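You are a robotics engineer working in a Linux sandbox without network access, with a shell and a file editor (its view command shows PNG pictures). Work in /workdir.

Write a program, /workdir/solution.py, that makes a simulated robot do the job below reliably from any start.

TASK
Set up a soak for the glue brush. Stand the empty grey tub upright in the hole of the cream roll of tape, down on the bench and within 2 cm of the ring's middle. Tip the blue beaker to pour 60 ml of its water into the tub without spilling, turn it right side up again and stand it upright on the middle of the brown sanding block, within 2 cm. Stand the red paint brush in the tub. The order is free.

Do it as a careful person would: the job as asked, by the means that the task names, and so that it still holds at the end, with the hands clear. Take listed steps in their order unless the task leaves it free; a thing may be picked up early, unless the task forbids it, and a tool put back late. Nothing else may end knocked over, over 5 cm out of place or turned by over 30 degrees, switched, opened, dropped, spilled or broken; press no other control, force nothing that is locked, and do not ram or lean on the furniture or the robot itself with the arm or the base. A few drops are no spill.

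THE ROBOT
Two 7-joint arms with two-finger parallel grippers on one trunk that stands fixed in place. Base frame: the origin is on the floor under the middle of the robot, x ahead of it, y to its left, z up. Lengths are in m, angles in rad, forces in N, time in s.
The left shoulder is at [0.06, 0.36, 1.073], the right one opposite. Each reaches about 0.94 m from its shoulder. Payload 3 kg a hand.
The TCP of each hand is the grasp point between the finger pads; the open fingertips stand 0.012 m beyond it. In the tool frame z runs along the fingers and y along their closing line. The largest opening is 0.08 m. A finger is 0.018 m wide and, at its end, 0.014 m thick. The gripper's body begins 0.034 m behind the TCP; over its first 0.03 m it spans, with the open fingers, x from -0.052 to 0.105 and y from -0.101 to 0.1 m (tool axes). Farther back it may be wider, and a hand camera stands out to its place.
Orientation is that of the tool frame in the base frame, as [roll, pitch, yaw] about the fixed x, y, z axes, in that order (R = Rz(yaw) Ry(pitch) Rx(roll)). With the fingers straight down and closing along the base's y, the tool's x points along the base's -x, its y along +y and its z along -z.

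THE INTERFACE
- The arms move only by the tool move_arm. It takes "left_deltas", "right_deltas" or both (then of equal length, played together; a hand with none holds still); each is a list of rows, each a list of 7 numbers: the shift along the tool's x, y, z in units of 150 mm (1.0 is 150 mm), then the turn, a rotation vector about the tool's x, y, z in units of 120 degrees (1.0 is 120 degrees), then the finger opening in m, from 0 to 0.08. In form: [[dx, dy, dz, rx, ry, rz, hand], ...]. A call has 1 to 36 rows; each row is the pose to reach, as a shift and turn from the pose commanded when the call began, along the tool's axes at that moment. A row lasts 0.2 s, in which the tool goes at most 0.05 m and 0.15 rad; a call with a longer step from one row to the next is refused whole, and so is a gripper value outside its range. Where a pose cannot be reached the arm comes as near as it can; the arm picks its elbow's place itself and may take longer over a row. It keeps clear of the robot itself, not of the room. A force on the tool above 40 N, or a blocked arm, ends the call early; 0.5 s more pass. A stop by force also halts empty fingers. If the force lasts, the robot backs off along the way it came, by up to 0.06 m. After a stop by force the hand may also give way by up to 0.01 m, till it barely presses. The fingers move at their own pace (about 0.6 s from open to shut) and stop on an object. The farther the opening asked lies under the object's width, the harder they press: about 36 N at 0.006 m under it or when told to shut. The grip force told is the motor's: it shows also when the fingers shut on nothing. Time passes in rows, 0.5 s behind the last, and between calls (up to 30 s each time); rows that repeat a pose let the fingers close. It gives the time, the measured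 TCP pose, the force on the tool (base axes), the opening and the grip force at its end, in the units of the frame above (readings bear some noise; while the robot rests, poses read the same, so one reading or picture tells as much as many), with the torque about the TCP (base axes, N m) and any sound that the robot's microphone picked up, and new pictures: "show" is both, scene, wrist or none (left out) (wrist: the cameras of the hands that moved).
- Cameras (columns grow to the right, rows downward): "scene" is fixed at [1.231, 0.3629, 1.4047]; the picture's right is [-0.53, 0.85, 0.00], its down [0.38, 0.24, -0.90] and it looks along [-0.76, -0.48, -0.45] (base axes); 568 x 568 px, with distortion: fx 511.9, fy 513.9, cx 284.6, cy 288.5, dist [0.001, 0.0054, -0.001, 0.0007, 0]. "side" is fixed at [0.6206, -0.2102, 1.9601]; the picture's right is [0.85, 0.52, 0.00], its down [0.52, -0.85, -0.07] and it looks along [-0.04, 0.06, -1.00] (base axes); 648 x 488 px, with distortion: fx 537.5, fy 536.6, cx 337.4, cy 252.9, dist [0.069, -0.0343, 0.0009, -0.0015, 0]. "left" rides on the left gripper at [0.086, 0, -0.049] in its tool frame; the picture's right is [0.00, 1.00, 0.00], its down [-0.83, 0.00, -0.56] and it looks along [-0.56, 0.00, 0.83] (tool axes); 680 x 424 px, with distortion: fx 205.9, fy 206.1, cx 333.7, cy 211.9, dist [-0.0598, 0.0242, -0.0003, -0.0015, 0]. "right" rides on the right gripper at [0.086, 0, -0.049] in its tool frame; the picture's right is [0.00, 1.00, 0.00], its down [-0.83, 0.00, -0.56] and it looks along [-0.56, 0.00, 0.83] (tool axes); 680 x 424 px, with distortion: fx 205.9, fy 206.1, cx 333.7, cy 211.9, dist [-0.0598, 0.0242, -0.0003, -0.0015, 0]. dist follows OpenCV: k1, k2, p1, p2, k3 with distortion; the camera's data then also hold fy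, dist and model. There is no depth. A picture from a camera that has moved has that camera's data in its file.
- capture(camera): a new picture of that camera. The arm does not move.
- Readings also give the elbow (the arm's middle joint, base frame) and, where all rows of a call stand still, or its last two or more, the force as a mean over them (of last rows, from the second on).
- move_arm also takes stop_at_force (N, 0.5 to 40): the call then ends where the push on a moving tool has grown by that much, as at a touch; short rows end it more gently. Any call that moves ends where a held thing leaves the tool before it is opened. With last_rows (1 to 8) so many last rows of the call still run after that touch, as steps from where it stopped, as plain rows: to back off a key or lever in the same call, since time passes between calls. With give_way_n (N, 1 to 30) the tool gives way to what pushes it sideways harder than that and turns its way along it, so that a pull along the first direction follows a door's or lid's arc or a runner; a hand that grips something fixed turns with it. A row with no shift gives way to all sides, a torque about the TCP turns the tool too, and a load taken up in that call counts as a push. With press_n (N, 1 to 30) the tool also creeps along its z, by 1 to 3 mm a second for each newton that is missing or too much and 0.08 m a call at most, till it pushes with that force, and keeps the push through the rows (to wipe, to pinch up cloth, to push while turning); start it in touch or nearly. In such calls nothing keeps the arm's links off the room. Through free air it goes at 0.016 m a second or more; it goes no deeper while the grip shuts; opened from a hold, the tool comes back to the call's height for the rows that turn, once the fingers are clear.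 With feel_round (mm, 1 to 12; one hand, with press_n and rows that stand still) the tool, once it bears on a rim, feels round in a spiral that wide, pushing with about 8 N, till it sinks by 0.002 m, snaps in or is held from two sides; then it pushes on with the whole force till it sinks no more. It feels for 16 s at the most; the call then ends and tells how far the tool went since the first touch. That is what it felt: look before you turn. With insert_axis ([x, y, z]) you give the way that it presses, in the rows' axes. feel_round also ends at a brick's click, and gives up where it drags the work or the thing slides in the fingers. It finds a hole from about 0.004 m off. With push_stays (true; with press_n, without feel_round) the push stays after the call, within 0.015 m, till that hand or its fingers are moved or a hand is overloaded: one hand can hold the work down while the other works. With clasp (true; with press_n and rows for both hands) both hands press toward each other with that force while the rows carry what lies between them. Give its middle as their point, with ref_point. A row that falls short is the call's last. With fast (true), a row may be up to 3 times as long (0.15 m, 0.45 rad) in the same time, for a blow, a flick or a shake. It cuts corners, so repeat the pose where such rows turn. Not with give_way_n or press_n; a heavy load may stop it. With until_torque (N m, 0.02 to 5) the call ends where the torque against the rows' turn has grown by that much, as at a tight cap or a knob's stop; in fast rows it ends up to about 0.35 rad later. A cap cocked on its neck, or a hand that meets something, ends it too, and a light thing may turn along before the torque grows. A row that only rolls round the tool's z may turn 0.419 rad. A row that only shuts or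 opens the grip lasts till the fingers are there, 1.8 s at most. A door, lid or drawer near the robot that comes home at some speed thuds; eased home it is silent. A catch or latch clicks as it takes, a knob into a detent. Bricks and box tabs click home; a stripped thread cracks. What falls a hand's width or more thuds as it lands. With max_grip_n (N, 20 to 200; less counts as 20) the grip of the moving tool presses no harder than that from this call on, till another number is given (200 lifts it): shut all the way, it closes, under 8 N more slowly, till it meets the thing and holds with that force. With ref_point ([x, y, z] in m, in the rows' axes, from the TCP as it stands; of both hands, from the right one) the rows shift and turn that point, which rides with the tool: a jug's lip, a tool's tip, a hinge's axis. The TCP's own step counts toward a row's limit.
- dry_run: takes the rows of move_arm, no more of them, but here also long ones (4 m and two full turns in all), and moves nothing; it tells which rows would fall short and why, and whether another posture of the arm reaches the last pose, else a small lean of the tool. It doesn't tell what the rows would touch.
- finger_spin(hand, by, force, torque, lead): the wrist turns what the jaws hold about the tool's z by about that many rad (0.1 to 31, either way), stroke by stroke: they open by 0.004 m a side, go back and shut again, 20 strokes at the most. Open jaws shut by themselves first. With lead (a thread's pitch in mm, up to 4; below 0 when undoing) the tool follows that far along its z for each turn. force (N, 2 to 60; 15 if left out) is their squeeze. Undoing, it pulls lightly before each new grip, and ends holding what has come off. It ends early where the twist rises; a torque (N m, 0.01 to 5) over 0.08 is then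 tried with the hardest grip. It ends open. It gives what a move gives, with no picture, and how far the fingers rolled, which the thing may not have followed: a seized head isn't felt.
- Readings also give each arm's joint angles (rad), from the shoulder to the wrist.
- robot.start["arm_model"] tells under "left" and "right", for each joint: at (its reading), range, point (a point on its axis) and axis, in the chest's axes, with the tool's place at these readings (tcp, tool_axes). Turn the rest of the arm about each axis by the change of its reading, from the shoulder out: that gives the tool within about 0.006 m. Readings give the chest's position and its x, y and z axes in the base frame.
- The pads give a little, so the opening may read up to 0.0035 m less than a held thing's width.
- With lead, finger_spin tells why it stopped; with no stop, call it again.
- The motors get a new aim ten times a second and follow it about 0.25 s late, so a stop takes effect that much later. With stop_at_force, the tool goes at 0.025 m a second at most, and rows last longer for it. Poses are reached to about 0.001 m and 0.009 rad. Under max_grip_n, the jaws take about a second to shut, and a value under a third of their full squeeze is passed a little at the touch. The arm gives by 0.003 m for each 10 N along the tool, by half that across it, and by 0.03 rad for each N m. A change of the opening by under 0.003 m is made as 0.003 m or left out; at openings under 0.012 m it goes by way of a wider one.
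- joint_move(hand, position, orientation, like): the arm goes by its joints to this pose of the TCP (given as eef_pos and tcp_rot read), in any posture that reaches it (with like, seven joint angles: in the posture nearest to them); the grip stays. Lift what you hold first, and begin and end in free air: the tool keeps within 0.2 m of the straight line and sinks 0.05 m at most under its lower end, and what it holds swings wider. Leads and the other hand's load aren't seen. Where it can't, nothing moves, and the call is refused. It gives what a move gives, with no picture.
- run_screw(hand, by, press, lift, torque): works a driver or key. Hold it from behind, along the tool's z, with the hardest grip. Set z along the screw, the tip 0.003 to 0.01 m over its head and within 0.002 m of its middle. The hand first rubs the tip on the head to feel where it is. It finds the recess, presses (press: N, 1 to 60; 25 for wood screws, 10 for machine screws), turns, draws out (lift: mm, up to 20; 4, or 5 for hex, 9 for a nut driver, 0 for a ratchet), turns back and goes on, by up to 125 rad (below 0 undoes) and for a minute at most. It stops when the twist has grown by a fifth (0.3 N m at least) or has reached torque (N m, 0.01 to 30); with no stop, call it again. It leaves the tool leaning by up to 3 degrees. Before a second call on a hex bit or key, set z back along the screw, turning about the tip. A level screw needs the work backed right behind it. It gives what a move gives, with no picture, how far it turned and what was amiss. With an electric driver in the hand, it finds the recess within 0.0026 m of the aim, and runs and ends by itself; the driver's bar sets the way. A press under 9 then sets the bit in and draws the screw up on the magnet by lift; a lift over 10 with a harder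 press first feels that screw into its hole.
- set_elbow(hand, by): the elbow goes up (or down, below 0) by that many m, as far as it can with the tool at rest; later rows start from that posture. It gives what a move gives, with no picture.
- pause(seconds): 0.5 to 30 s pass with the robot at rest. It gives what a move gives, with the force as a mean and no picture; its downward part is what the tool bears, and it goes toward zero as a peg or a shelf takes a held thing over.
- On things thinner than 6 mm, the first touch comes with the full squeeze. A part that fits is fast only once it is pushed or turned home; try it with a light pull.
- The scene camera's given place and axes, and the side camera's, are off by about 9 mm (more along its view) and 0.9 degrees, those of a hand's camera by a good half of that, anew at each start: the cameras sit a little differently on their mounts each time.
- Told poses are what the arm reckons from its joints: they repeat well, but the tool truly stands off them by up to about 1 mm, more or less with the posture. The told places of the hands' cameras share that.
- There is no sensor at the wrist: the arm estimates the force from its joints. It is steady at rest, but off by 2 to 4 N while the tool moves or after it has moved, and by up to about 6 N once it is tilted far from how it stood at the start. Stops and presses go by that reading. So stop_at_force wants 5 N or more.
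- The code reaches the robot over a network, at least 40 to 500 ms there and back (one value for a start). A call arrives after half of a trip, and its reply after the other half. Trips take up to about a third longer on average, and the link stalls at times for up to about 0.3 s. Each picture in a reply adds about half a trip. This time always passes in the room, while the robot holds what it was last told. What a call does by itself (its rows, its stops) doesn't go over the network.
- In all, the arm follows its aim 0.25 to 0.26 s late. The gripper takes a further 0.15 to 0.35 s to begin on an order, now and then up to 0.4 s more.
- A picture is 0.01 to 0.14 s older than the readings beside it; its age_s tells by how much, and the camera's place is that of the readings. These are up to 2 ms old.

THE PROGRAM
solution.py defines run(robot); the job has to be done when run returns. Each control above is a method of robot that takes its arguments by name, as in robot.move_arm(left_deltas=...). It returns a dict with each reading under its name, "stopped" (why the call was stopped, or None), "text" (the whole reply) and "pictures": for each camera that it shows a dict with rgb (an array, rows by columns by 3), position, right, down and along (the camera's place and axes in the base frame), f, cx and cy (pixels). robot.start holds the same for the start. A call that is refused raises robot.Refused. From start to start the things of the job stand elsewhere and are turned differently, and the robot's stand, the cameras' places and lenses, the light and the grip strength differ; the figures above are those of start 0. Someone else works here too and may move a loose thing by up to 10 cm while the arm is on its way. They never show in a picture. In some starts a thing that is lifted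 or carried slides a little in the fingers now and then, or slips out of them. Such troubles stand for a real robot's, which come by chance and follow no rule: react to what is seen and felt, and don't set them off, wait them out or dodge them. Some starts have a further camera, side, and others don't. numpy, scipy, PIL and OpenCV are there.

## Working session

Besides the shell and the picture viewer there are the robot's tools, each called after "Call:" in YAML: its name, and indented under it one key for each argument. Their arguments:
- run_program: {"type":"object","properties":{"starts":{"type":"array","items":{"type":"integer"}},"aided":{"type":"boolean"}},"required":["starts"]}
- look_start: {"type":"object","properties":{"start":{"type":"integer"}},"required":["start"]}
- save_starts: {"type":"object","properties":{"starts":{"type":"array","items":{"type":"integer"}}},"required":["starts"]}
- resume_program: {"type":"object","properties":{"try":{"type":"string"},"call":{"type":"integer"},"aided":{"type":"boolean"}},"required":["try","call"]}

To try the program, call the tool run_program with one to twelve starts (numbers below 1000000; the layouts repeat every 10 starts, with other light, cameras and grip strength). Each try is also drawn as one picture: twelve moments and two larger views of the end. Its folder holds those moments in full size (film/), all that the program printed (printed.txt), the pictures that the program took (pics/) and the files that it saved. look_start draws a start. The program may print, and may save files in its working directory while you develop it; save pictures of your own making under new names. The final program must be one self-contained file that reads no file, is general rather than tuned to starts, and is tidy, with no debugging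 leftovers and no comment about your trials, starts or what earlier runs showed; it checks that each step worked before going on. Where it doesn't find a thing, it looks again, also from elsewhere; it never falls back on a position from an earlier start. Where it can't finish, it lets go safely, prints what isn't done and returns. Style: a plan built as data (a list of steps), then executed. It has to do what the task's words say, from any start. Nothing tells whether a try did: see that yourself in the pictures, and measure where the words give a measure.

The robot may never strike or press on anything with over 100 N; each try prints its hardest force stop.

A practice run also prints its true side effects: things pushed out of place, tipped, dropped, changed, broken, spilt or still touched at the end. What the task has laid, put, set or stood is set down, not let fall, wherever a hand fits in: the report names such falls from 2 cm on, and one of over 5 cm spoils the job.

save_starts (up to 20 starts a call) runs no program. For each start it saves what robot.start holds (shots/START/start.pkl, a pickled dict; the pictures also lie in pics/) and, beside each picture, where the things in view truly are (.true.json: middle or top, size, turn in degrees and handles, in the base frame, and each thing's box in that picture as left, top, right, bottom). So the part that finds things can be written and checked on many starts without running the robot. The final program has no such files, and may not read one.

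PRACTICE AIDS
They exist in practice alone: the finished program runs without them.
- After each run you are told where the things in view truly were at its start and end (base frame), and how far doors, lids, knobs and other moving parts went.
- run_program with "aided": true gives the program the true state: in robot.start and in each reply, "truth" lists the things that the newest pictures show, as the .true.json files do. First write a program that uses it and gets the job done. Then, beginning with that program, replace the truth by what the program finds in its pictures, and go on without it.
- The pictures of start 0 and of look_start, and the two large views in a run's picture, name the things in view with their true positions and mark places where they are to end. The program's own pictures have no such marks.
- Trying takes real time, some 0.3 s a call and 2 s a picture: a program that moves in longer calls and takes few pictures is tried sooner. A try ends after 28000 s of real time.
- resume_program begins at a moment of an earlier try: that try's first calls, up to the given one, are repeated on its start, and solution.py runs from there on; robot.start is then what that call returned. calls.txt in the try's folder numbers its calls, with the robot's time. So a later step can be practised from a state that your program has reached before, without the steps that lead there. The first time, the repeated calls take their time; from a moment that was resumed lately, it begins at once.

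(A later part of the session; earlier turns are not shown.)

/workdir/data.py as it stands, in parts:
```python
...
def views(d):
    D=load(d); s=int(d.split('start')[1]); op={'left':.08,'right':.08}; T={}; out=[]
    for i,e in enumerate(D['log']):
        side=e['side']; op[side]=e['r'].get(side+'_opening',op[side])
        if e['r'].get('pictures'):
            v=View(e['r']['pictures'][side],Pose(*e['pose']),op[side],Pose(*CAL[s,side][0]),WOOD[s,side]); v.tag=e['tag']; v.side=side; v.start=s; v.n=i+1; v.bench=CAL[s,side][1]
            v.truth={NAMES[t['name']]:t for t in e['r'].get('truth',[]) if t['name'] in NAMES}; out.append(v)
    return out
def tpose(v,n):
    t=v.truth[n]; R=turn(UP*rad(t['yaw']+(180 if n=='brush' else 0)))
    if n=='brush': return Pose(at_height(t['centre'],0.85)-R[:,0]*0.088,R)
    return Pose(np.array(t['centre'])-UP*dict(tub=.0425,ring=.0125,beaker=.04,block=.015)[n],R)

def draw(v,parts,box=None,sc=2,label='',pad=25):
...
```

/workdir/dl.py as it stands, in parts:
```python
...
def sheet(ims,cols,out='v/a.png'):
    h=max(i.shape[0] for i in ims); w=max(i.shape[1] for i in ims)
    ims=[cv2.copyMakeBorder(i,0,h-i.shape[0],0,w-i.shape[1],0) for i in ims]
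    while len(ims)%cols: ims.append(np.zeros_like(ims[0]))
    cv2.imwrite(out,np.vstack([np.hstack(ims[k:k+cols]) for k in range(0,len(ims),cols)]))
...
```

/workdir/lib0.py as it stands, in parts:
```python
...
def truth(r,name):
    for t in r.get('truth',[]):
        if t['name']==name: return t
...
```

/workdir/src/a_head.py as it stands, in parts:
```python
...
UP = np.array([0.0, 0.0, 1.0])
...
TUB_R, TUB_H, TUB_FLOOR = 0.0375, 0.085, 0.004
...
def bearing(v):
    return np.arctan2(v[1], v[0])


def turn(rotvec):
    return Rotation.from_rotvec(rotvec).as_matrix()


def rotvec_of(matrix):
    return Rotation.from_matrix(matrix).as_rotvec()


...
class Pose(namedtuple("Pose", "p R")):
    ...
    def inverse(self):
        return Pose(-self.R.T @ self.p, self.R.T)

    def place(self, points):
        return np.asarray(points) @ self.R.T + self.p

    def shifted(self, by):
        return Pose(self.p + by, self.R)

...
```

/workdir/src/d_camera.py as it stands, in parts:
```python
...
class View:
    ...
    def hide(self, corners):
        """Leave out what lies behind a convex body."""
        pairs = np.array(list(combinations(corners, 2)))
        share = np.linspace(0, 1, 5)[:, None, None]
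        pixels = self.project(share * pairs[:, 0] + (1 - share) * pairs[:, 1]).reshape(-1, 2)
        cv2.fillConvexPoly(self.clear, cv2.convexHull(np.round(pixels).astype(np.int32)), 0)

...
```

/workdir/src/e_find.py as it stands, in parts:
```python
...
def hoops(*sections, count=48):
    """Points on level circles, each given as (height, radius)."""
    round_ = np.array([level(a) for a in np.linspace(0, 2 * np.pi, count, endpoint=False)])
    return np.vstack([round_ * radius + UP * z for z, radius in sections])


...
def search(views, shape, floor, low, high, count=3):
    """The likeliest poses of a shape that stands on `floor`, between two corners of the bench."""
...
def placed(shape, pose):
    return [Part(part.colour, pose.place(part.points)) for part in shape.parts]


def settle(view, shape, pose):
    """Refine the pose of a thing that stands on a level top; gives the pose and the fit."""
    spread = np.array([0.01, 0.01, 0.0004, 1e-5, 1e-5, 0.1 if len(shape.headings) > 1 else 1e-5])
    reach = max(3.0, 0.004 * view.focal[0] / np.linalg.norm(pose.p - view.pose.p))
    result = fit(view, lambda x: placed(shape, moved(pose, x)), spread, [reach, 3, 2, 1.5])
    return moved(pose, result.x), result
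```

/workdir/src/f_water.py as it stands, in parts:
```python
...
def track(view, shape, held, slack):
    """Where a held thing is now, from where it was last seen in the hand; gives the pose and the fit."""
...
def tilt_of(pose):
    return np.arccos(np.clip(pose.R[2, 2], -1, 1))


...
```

View /workdir/v/a.png

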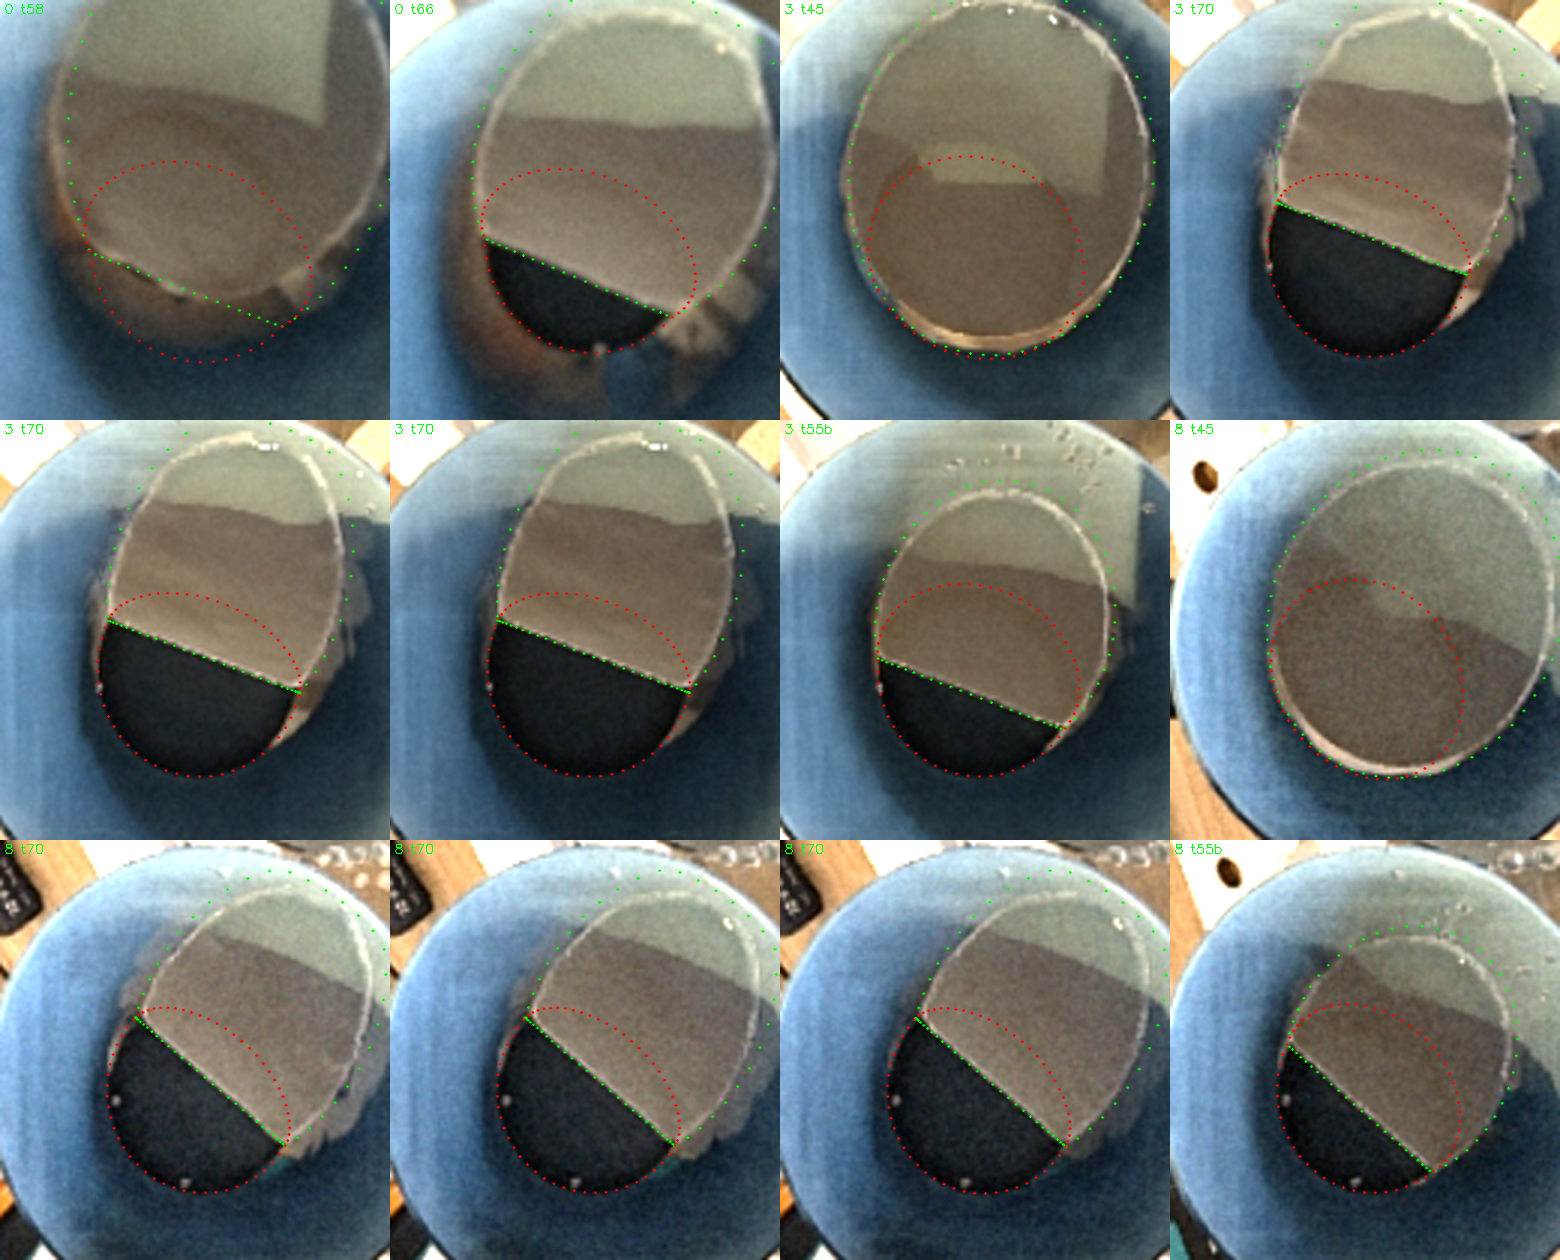

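```bash
cd /workdir && cat > w7.py <<'E'
import os; os.environ['SRC']='a_head d_camera e_find f_water'
from data import *
ims=[]
for d in sorted(glob.glob('runs/00[78]_start*')):
    held=None
    for v in views(d):
        if v.tag in('brush_held','brush_lift','brush_over','brush_mid','brush_in'):
            t=v.truth['brush']
            if held is None: held=v.tool.inverse()@tpose(v,'brush'); h0=held
            t0=time.time(); held,r=track(v,SHAPES['brush'],held,0.15); B=v.tool@held
            print(v.start,v.tag.ljust(12),'%.2f %.2f'%(r.support,r.seen),(held.place([.14,0,.006])-h0.place([.14,0,.006]))*1000,'turn %.1f'%(np.degrees(rotvec_of(held.R@h0.R.T))[1]),'tilt %.1f/%d'%(np.degrees(tilt_of(B)),t['tilt']),'err',v.tool.R.T@(B.place([.088,0,.006])-t['centre'])*1000,'o',v.opening,'%.1fs'%(time.time()-t0))
            if v.tag in('brush_held','brush_over','brush_mid') and v.start in (0,1,3,4,8,12): ims.append(draw(v,placed(SHAPES['brush'],B),label=f'{v.start} {v.tag}'))
sheet(ims,6)
E
python3 w7.py
```

```text
1 brush_held   0.55 1.00 [ 5.49  0.34 -4.8 ] turn 0.4 tilt 0.4/1 err [ 5.68  0.34 -3.46] o 0.0232 0.6s
1 brush_lift   0.54 1.00 [ 5.32  0.45 -4.36] turn 0.7 tilt 0.7/2 err [ 4.99  0.19 -2.82] o 0.0232 0.6s
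1 brush_over   0.56 1.00 [ 3.63  0.35 -3.56] turn 0.7 tilt 82.4/82 err [ 3.32  0.6  -2.28] o 0.0232 0.6s
1 brush_mid    0.50 1.00 [ 4.    0.59 -4.26] turn 0.6 tilt 82.7/82 err [ 4.11  0.31 -3.72] o 0.0232 0.6s
1 brush_in     0.50 1.00 [ 3.32  0.58 -3.81] turn 0.4 tilt 74.3/74 err [ 3.58  0.82 -2.73] o 0.0232 0.6s
3 brush_held   0.63 1.00 [ 5.4   0.5  -5.18] turn 0.8 tilt 0.8/2 err [ 5.64  0.5  -3.46] o 0.0231 0.6s
3 brush_lift   0.54 1.00 [ 4.83  0.41 -4.76] turn 0.7 tilt 1.0/3 err [ 4.97  0.06 -3.58] o 0.0231 0.6s
3 brush_over   0.56 1.00 [ 2.43  0.73 -3.05] turn 0.2 tilt 82.2/82 err [ 3.12  0.45 -3.07] o 0.0231 0.6s
3 brush_mid    0.55 1.00 [ 3.65  1.05 -4.79] turn 0.8 tilt 82.8/82 err [ 4.6   0.91 -4.35] o 0.0231 0.6s
3 brush_in     0.53 1.00 [ 7.46  0.97 -6.04] turn 5.3 tilt 79.4/75 err [ 9.26  0.47 -1.85] o 0.0231 0.5s
0 brush_held   0.73 0.85 [-0.57 -0.6   0.85] turn 2.6 tilt 2.6/1 err [-0.06 -0.6  -0.42] o 0.0228 0.7s
0 brush_lift   0.73 0.85 [-0.78 -0.11  1.24] turn 2.6 tilt 2.3/1 err [-0.9   0.37 -0.87] o 0.0228 0.7s
0 brush_over   0.72 0.89 [-4.3  -0.68 -0.94] turn 0.8 tilt 81.2/84 err [ 1.34 -0.09 -0.76] o 0.0218 0.8s
0 brush_mid    0.68 0.89 [-3.68 -0.82 -1.9 ] turn 0.4 tilt 81.6/84 err [ 1.2  -0.14 -1.53] o 0.0218 0.7s
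0 brush_in     0.62 0.89 [-3.96 -0.33 -1.41] turn 1.0 tilt 72.9/76 err [ 1.21  0.28 -1.32] o 0.0218 0.7s
12 brush_held   0.52 0.96 [ 0.81 -1.4  -2.77] turn 0.8 tilt 0.8/2 err [ 1.06 -1.4  -1.05] o 0.023 0.6s
12 brush_lift   0.60 0.94 [ 2.63 -2.11 -1.65] turn -0.8 tilt 0.8/2 err [ 2.26 -2.03 -2.11] o 0.023 0.6s
12 brush_over   0.62 0.93 [ 1.67 -1.73 -2.21] turn -0.6 tilt 81.1/82 err [ 1.17 -1.36 -2.79] o 0.023 0.6s
12 brush_mid    0.60 0.92 [ 1.3  -1.81 -2.36] turn -0.6 tilt 81.1/82 err [ 1.72 -0.95 -3.  ] o 0.023 0.6s
12 brush_in     0.58 0.92 [ 1.63 -2.04 -2.66] turn -0.7 tilt 73.5/75 err [ 1.76 -1.64 -2.87] o 0.023 0.5s
4 brush_held   0.55 1.00 [ 0.44 -0.09 -3.17] turn 1.1 tilt 1.1/0 err [ 0.73 -0.09 -1.17] o 0.0232 0.5s
4 brush_lift   0.55 1.00 [ 3.58 -0.56 -2.8 ] turn 0.3 tilt 0.4/0 err [ 3.78 -0.65 -2.23] o 0.0232 0.5s
4 brush_over   0.61 1.00 [ 5.61 -0.78 -2.53] turn 2.1 tilt 84.0/84 err [ 1.85 -0.16 -1.48] o 0.0224 0.5s
4 brush_mid    0.53 1.00 [ 5.49 -0.76 -3.46] turn 2.2 tilt 84.0/84 err [ 2.2  -0.91 -2.15] o 0.0224 0.5s
4 brush_in     0.54 1.00 [ 5.47 -0.5  -2.53] turn 2.3 tilt 76.3/76 err [ 2.77 -0.5  -1.45] o 0.0224 0.6s
5 brush_held   0.65 0.79 [ 6.33  0.35 -1.87] turn -1.6 tilt 1.6/0 err [ 6.35  0.35 -2.3 ] o 0.0232 0.5s
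5 brush_lift   0.64 0.81 [ 3.19 -0.03 -0.86] turn -0.9 tilt 0.8/0 err [ 3.5  -0.35 -0.95] o 0.0232 0.5s
5 brush_over   0.71 0.78 [ 1.27 -0.26 -0.49] turn -1.6 tilt 80.4/82 err [ 1.05 -0.56 -1.75] o 0.0232 0.5s
5 brush_mid    0.60 0.79 [ 1.68 -0.23 -0.86] turn -1.2 tilt 80.8/82 err [ 1.58 -0.65 -0.96] o 0.0232 0.5s
5 brush_in     0.61 0.80 [ 2.35 -0.12 -1.21] turn -1.0 tilt 72.8/74 err [ 2.39 -0.28 -1.72] o 0.0232 0.5s
6 brush_held   0.69 0.83 [-0.37  0.09  1.25] turn 2.1 tilt 2.1/0 err [-0.03  0.09  0.38] o 0.0229 0.7s
6 brush_lift   0.65 0.83 [-0.96  0.64  3.2 ] turn 3.2 tilt 3.2/0 err [-0.64  0.59  0.97] o 0.0229 0.6s
6 brush_over   0.71 0.83 [0.85 0.25 0.45] turn 2.2 tilt 79.7/82 err [ 1.09  0.64 -0.69] o 0.0229 0.6s
6 brush_mid    0.67 0.83 [0.51 0.73 1.01] turn 2.6 tilt 79.4/82 err [ 1.19  0.5  -1.31] o 0.0229 0.6s
6 brush_in     0.61 0.80 [-0.24  0.57  3.08] turn 6.0 tilt 68.2/74 err [ 1.77  1.13 -2.25] o 0.0229 0.6s
7 brush_held   0.56 1.00 [ 4.42  0.16 -3.76] turn 0.3 tilt 0.3/1 err [ 4.6   0.16 -2.49] o 0.0232 0.5s
7 brush_lift   0.56 1.00 [ 2.92 -0.3  -2.16] turn 0.3 tilt 0.3/1 err [ 3.33 -0.63 -1.91] o 0.0232 0.5s
7 brush_over   0.54 1.00 [ 2.95 -0.19 -3.98] turn 0.4 tilt 82.2/82 err [ 3.78 -0.46 -3.56] o 0.0232 0.5s
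7 brush_mid    0.54 1.00 [ 3.45 -0.4  -4.09] turn 0.4 tilt 82.2/82 err [ 3.2  -0.33 -3.44] o 0.0232 0.5s
7 brush_in     0.54 1.00 [ 4.15 -0.1  -3.76] turn 0.8 tilt 74.6/74 err [ 4.27 -0.62 -3.19] o 0.0232 0.5s
8 brush_held   0.67 0.82 [-1.71  0.    1.23] turn 2.5 tilt 2.5/0 err [-1.23 -0.    0.02] o 0.0229 0.7s
8 brush_lift   0.63 0.81 [-1.65  0.09  1.79] turn 2.5 tilt 2.5/0 err [-1.04 -0.32  0.16] o 0.0229 0.7s
8 brush_over   0.67 0.81 [-1.7   0.22  3.1 ] turn 3.9 tilt 78.1/82 err [-0.55  0.38 -0.42] o 0.0229 0.7s
8 brush_mid    0.66 0.80 [-2.13 -0.08  3.89] turn 5.3 tilt 76.6/82 err [-0.39  0.28 -0.91] o 0.0229 0.7s
8 brush_in     0.63 0.77 [-2.34  0.22  5.66] turn 7.8 tilt 66.2/74 err [ 0.17 -0.22 -1.03] o 0.0229 0.7s
```

View /workdir/v/a.png

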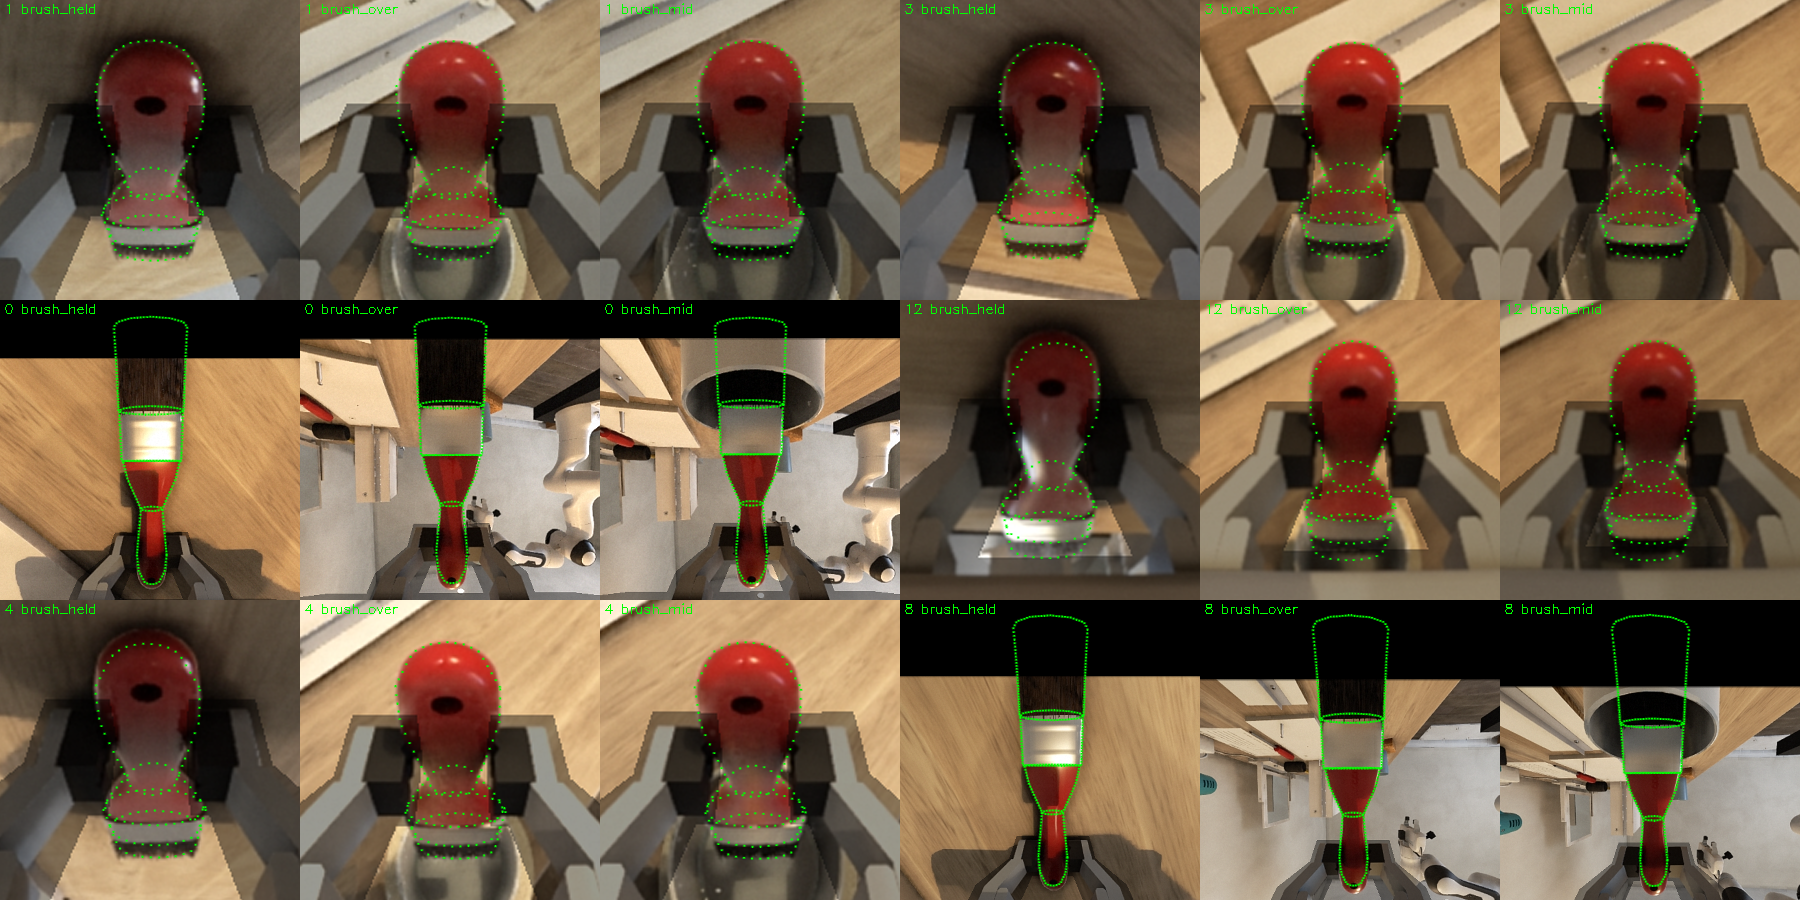

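```bash
cd /workdir && cat > w8.py <<'E'
import os; os.environ['SRC']='a_head d_camera e_find f_water'
from data import *
import data
V=[v for d in sorted(glob.glob('runs/00[78]_start*')) for v in views(d) if v.tag in('ring','tub_mid','tub_low','tub_held','tub_over','tub_near','tub_done')]
def mk(R,inner): return Shape([Part("grey", hoops((0, R - 0.002), (0.003, R), (TUB_H, R)))]+([Part(None,hoops((TUB_H,inner)))] if inner else []),[0])
for R,inner in((.0375,0),(.0375,.0355),(.038,.036),(.0378,.0355)):
    S=mk(R,inner); E={}
    for v in V:
        T=tpose(v,'tub') if 'tub' in v.truth else None; H=turn(UP*bearing(v.tool.R[:,0]))
        if v.tag in('tub_mid','tub_low','tub_done'):
            P,r=settle(v,S,T.shifted([.002,.002,0])); E.setdefault(v.tag,[]).append(np.r_[H.T@(P.p-T.p)*1000,r.support])
        if v.tag in('tub_held','tub_over','tub_near'):
            h,r=track(v,S,v.tool.inverse()@T.shifted([.002,0,.002]),0.1); P=v.tool@h; E.setdefault(v.tag,[]).append(np.r_[H.T@(P.p-T.p)*1000,r.support,np.degrees(tilt_of(P))])
            if v.tag!='tub_held':
                w=copy(v); w.clear=v.clear.copy(); w.hide(P.place(hoops((0,TUB_R+.001),(TUB_H,TUB_R+.001),count=16)))
                G=tpose(v,'ring'); sc=search([w],SHAPES['ring'],.85,G.p-.12,G.p+.12,2); Q,r=settle(w,SHAPES['ring'],sc[0][1])
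                E.setdefault(v.tag+' ring',[]).append(np.r_[H.T@(Q.p-G.p)*1000,r.support,r.seen,sc[0][0],sc[1][0]])
                E.setdefault(v.tag+' rel',[]).append(H.T@((P.p-T.p)-(Q.p-G.p))*1000)
    print(R,inner)
    for k,e in E.items(): print('  ',k.ljust(14),'mean',np.mean(e,0),'sd',np.std(e,0),'min',np.min(e,0))
E
python3 w8.py
```

```text
0.0375 0
   tub_mid        mean [ 1.07 -0.01 -0.19  0.78] sd [0.73 0.4  0.31 0.06] min [-0.44 -0.93 -0.78  0.69]
   tub_low        mean [ 1.06 -0.    0.15  0.78] sd [0.47 0.26 0.35 0.03] min [-0.05 -0.47 -0.28  0.71]
   tub_held       mean [ 0.2  -0.06  0.3   0.85  0.82] sd [0.85 0.32 0.4  0.05 0.43] min [-1.4  -0.83 -0.28  0.78  0.32]
   tub_over       mean [ 0.17 -0.11  1.06  0.92  0.67] sd [0.49 0.38 0.42 0.03 0.34] min [-0.51 -0.84  0.53  0.87  0.01]
   tub_over ring  mean [-0.42 -0.03  0.8   0.92  0.58  0.15  0.04] sd [1.34 0.4  0.28 0.15 0.03 0.02 0.02] min [-4.37 -0.79  0.32  0.52  0.5   0.11  0.02]
   tub_over rel   mean [ 0.6  -0.09  0.26] sd [1.21 0.3  0.29] min [-0.48 -0.45 -0.22]
   tub_near       mean [0.17 0.03 1.   0.91 0.74] sd [0.47 0.32 0.33 0.03 0.36] min [-0.77 -0.54  0.23  0.86  0.07]
   tub_near ring  mean [-0.07  0.09  0.84  0.95  0.58  0.14  0.04] sd [0.44 0.32 0.24 0.07 0.02 0.02 0.02] min [-1.02 -0.54  0.45  0.81  0.54  0.11  0.02]
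   tub_near rel   mean [ 0.25 -0.06  0.16] sd [0.33 0.37 0.26] min [-0.15 -0.64 -0.33]
   tub_done       mean [ 0.78 -0.23  0.27  0.71] sd [1.06 0.61 0.53 0.09] min [-1.52 -1.68 -0.28  0.45]
0.0375 0.0355
   tub_mid        mean [0.86 0.06 0.82 0.79] sd [0.56 0.28 0.38 0.06] min [-0.49 -0.48  0.2   0.72]
   tub_low        mean [ 0.88 -0.01  0.73  0.74] sd [0.57 0.27 0.45 0.06] min [-0.55 -0.56  0.18  0.64]
   tub_held       mean [ 0.47 -0.04  1.18  0.75  0.63] sd [0.7  0.34 0.68 0.05 0.26] min [-0.87 -0.86  0.29  0.68  0.36]
   tub_over       mean [ 0.46 -0.09  1.59  0.79  0.55] sd [0.47 0.38 0.57 0.06 0.28] min [-0.07 -0.84  0.74  0.72  0.07]
   tub_over ring  mean [-0.42 -0.04  0.8   0.92  0.58  0.15  0.04] sd [1.32 0.43 0.28 0.16 0.03 0.02 0.02] min [-4.31 -0.93  0.32  0.49  0.5   0.11  0.02]
   tub_over rel   mean [ 0.88 -0.05  0.79] sd [1.18 0.31 0.39] min [-0.19 -0.42  0.12]
   tub_near       mean [0.41 0.04 1.58 0.78 0.58] sd [0.45 0.33 0.58 0.06 0.39] min [-0.19 -0.49  0.38  0.72  0.1 ]
   tub_near ring  mean [-0.07  0.09  0.84  0.95  0.58  0.14  0.04] sd [0.44 0.32 0.24 0.06 0.02 0.02 0.02] min [-1.03 -0.54  0.45  0.82  0.54  0.11  0.02]
   tub_near rel   mean [ 0.48 -0.04  0.74] sd [0.34 0.39 0.47] min [ 0.05 -0.69 -0.17]
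   tub_done       mean [ 1.09 -0.04  0.84  0.76] sd [0.58 0.28 0.3  0.04] min [-0.43 -0.53  0.35  0.71]
0.038 0.036
   tub_mid        mean [-0.12  0.09 -0.14  0.82] sd [0.51 0.28 0.33 0.05] min [-1.34 -0.48 -0.63  0.76]
   tub_low        mean [-0.17  0.   -0.11  0.78] sd [0.5  0.27 0.46 0.06] min [-1.45 -0.57 -0.68  0.71]
   tub_held       mean [-0.47 -0.04  0.7   0.77  0.52] sd [0.61 0.34 0.61 0.03 0.2 ] min [-1.64 -0.9  -0.11  0.73  0.24]
   tub_over       mean [-0.54 -0.1   0.92  0.82  0.45] sd [0.46 0.4  0.51 0.06 0.32] min [-1.2  -0.85  0.19  0.73  0.05]
   tub_over ring  mean [-0.43 -0.    0.81  0.92  0.59  0.16  0.04] sd [1.36 0.36 0.28 0.14 0.03 0.02 0.02] min [-4.43 -0.67  0.3   0.56  0.51  0.11  0.02]
   tub_over rel   mean [-0.11 -0.1   0.11] sd [1.22 0.32 0.48] min [-1.16 -0.45 -0.6 ]
   tub_near       mean [-0.42  0.04  1.01  0.82  0.42] sd [0.43 0.31 0.44 0.07 0.23] min [-0.98 -0.49  0.28  0.72  0.05]
   tub_near ring  mean [-0.07  0.09  0.84  0.95  0.59  0.14  0.04] sd [0.44 0.32 0.23 0.06 0.02 0.02 0.02] min [-1.03 -0.55  0.46  0.81  0.55  0.11  0.02]
   tub_near rel   mean [-0.35 -0.05  0.16] sd [0.35 0.35 0.47] min [-1.01 -0.65 -0.69]
   tub_done       mean [ 0.11 -0.05 -0.18  0.77] sd [0.52 0.27 0.32 0.05] min [-1.26 -0.54 -0.74  0.72]
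0.0378 0.0355
   tub_mid        mean [0.6  0.06 0.51 0.77] sd [0.53 0.28 0.46 0.08] min [-0.64 -0.49 -0.27  0.69]
   tub_low        mean [ 0.56 -0.    0.36  0.72] sd [0.5  0.26 0.53 0.07] min [-0.69 -0.53 -0.41  0.63]
   tub_held       mean [-0.07 -0.05  0.68  0.78  0.59] sd [0.55 0.34 0.7  0.03 0.4 ] min [-1.23 -0.88 -0.03  0.72  0.02]
   tub_over       mean [-0.16 -0.1   1.12  0.83  0.47] sd [0.4  0.39 0.45 0.06 0.21] min [-0.67 -0.85  0.45  0.72  0.15]
   tub_over ring  mean [-0.43 -0.01  0.81  0.93  0.58  0.16  0.04] sd [1.35 0.38 0.28 0.14 0.03 0.02 0.02] min [-4.41 -0.67  0.3   0.55  0.51  0.11  0.02]
   tub_over rel   mean [ 0.27 -0.09  0.31] sd [1.21 0.31 0.34] min [-0.72 -0.42 -0.2 ]
   tub_near       mean [-0.1   0.02  1.01  0.82  0.52] sd [0.55 0.32 0.4  0.05 0.34] min [-1.27 -0.55  0.14  0.72  0.14]
   tub_near ring  mean [-0.07  0.08  0.84  0.95  0.59  0.14  0.04] sd [0.44 0.32 0.24 0.06 0.02 0.02 0.02] min [-1.02 -0.55  0.45  0.81  0.54  0.11  0.02]
   tub_near rel   mean [-0.03 -0.06  0.16] sd [0.52 0.37 0.39] min [-1.26 -0.66 -0.41]
   tub_done       mean [ 0.85 -0.05  0.51  0.75] sd [0.53 0.28 0.32 0.05] min [-0.56 -0.57  0.05  0.72]
```

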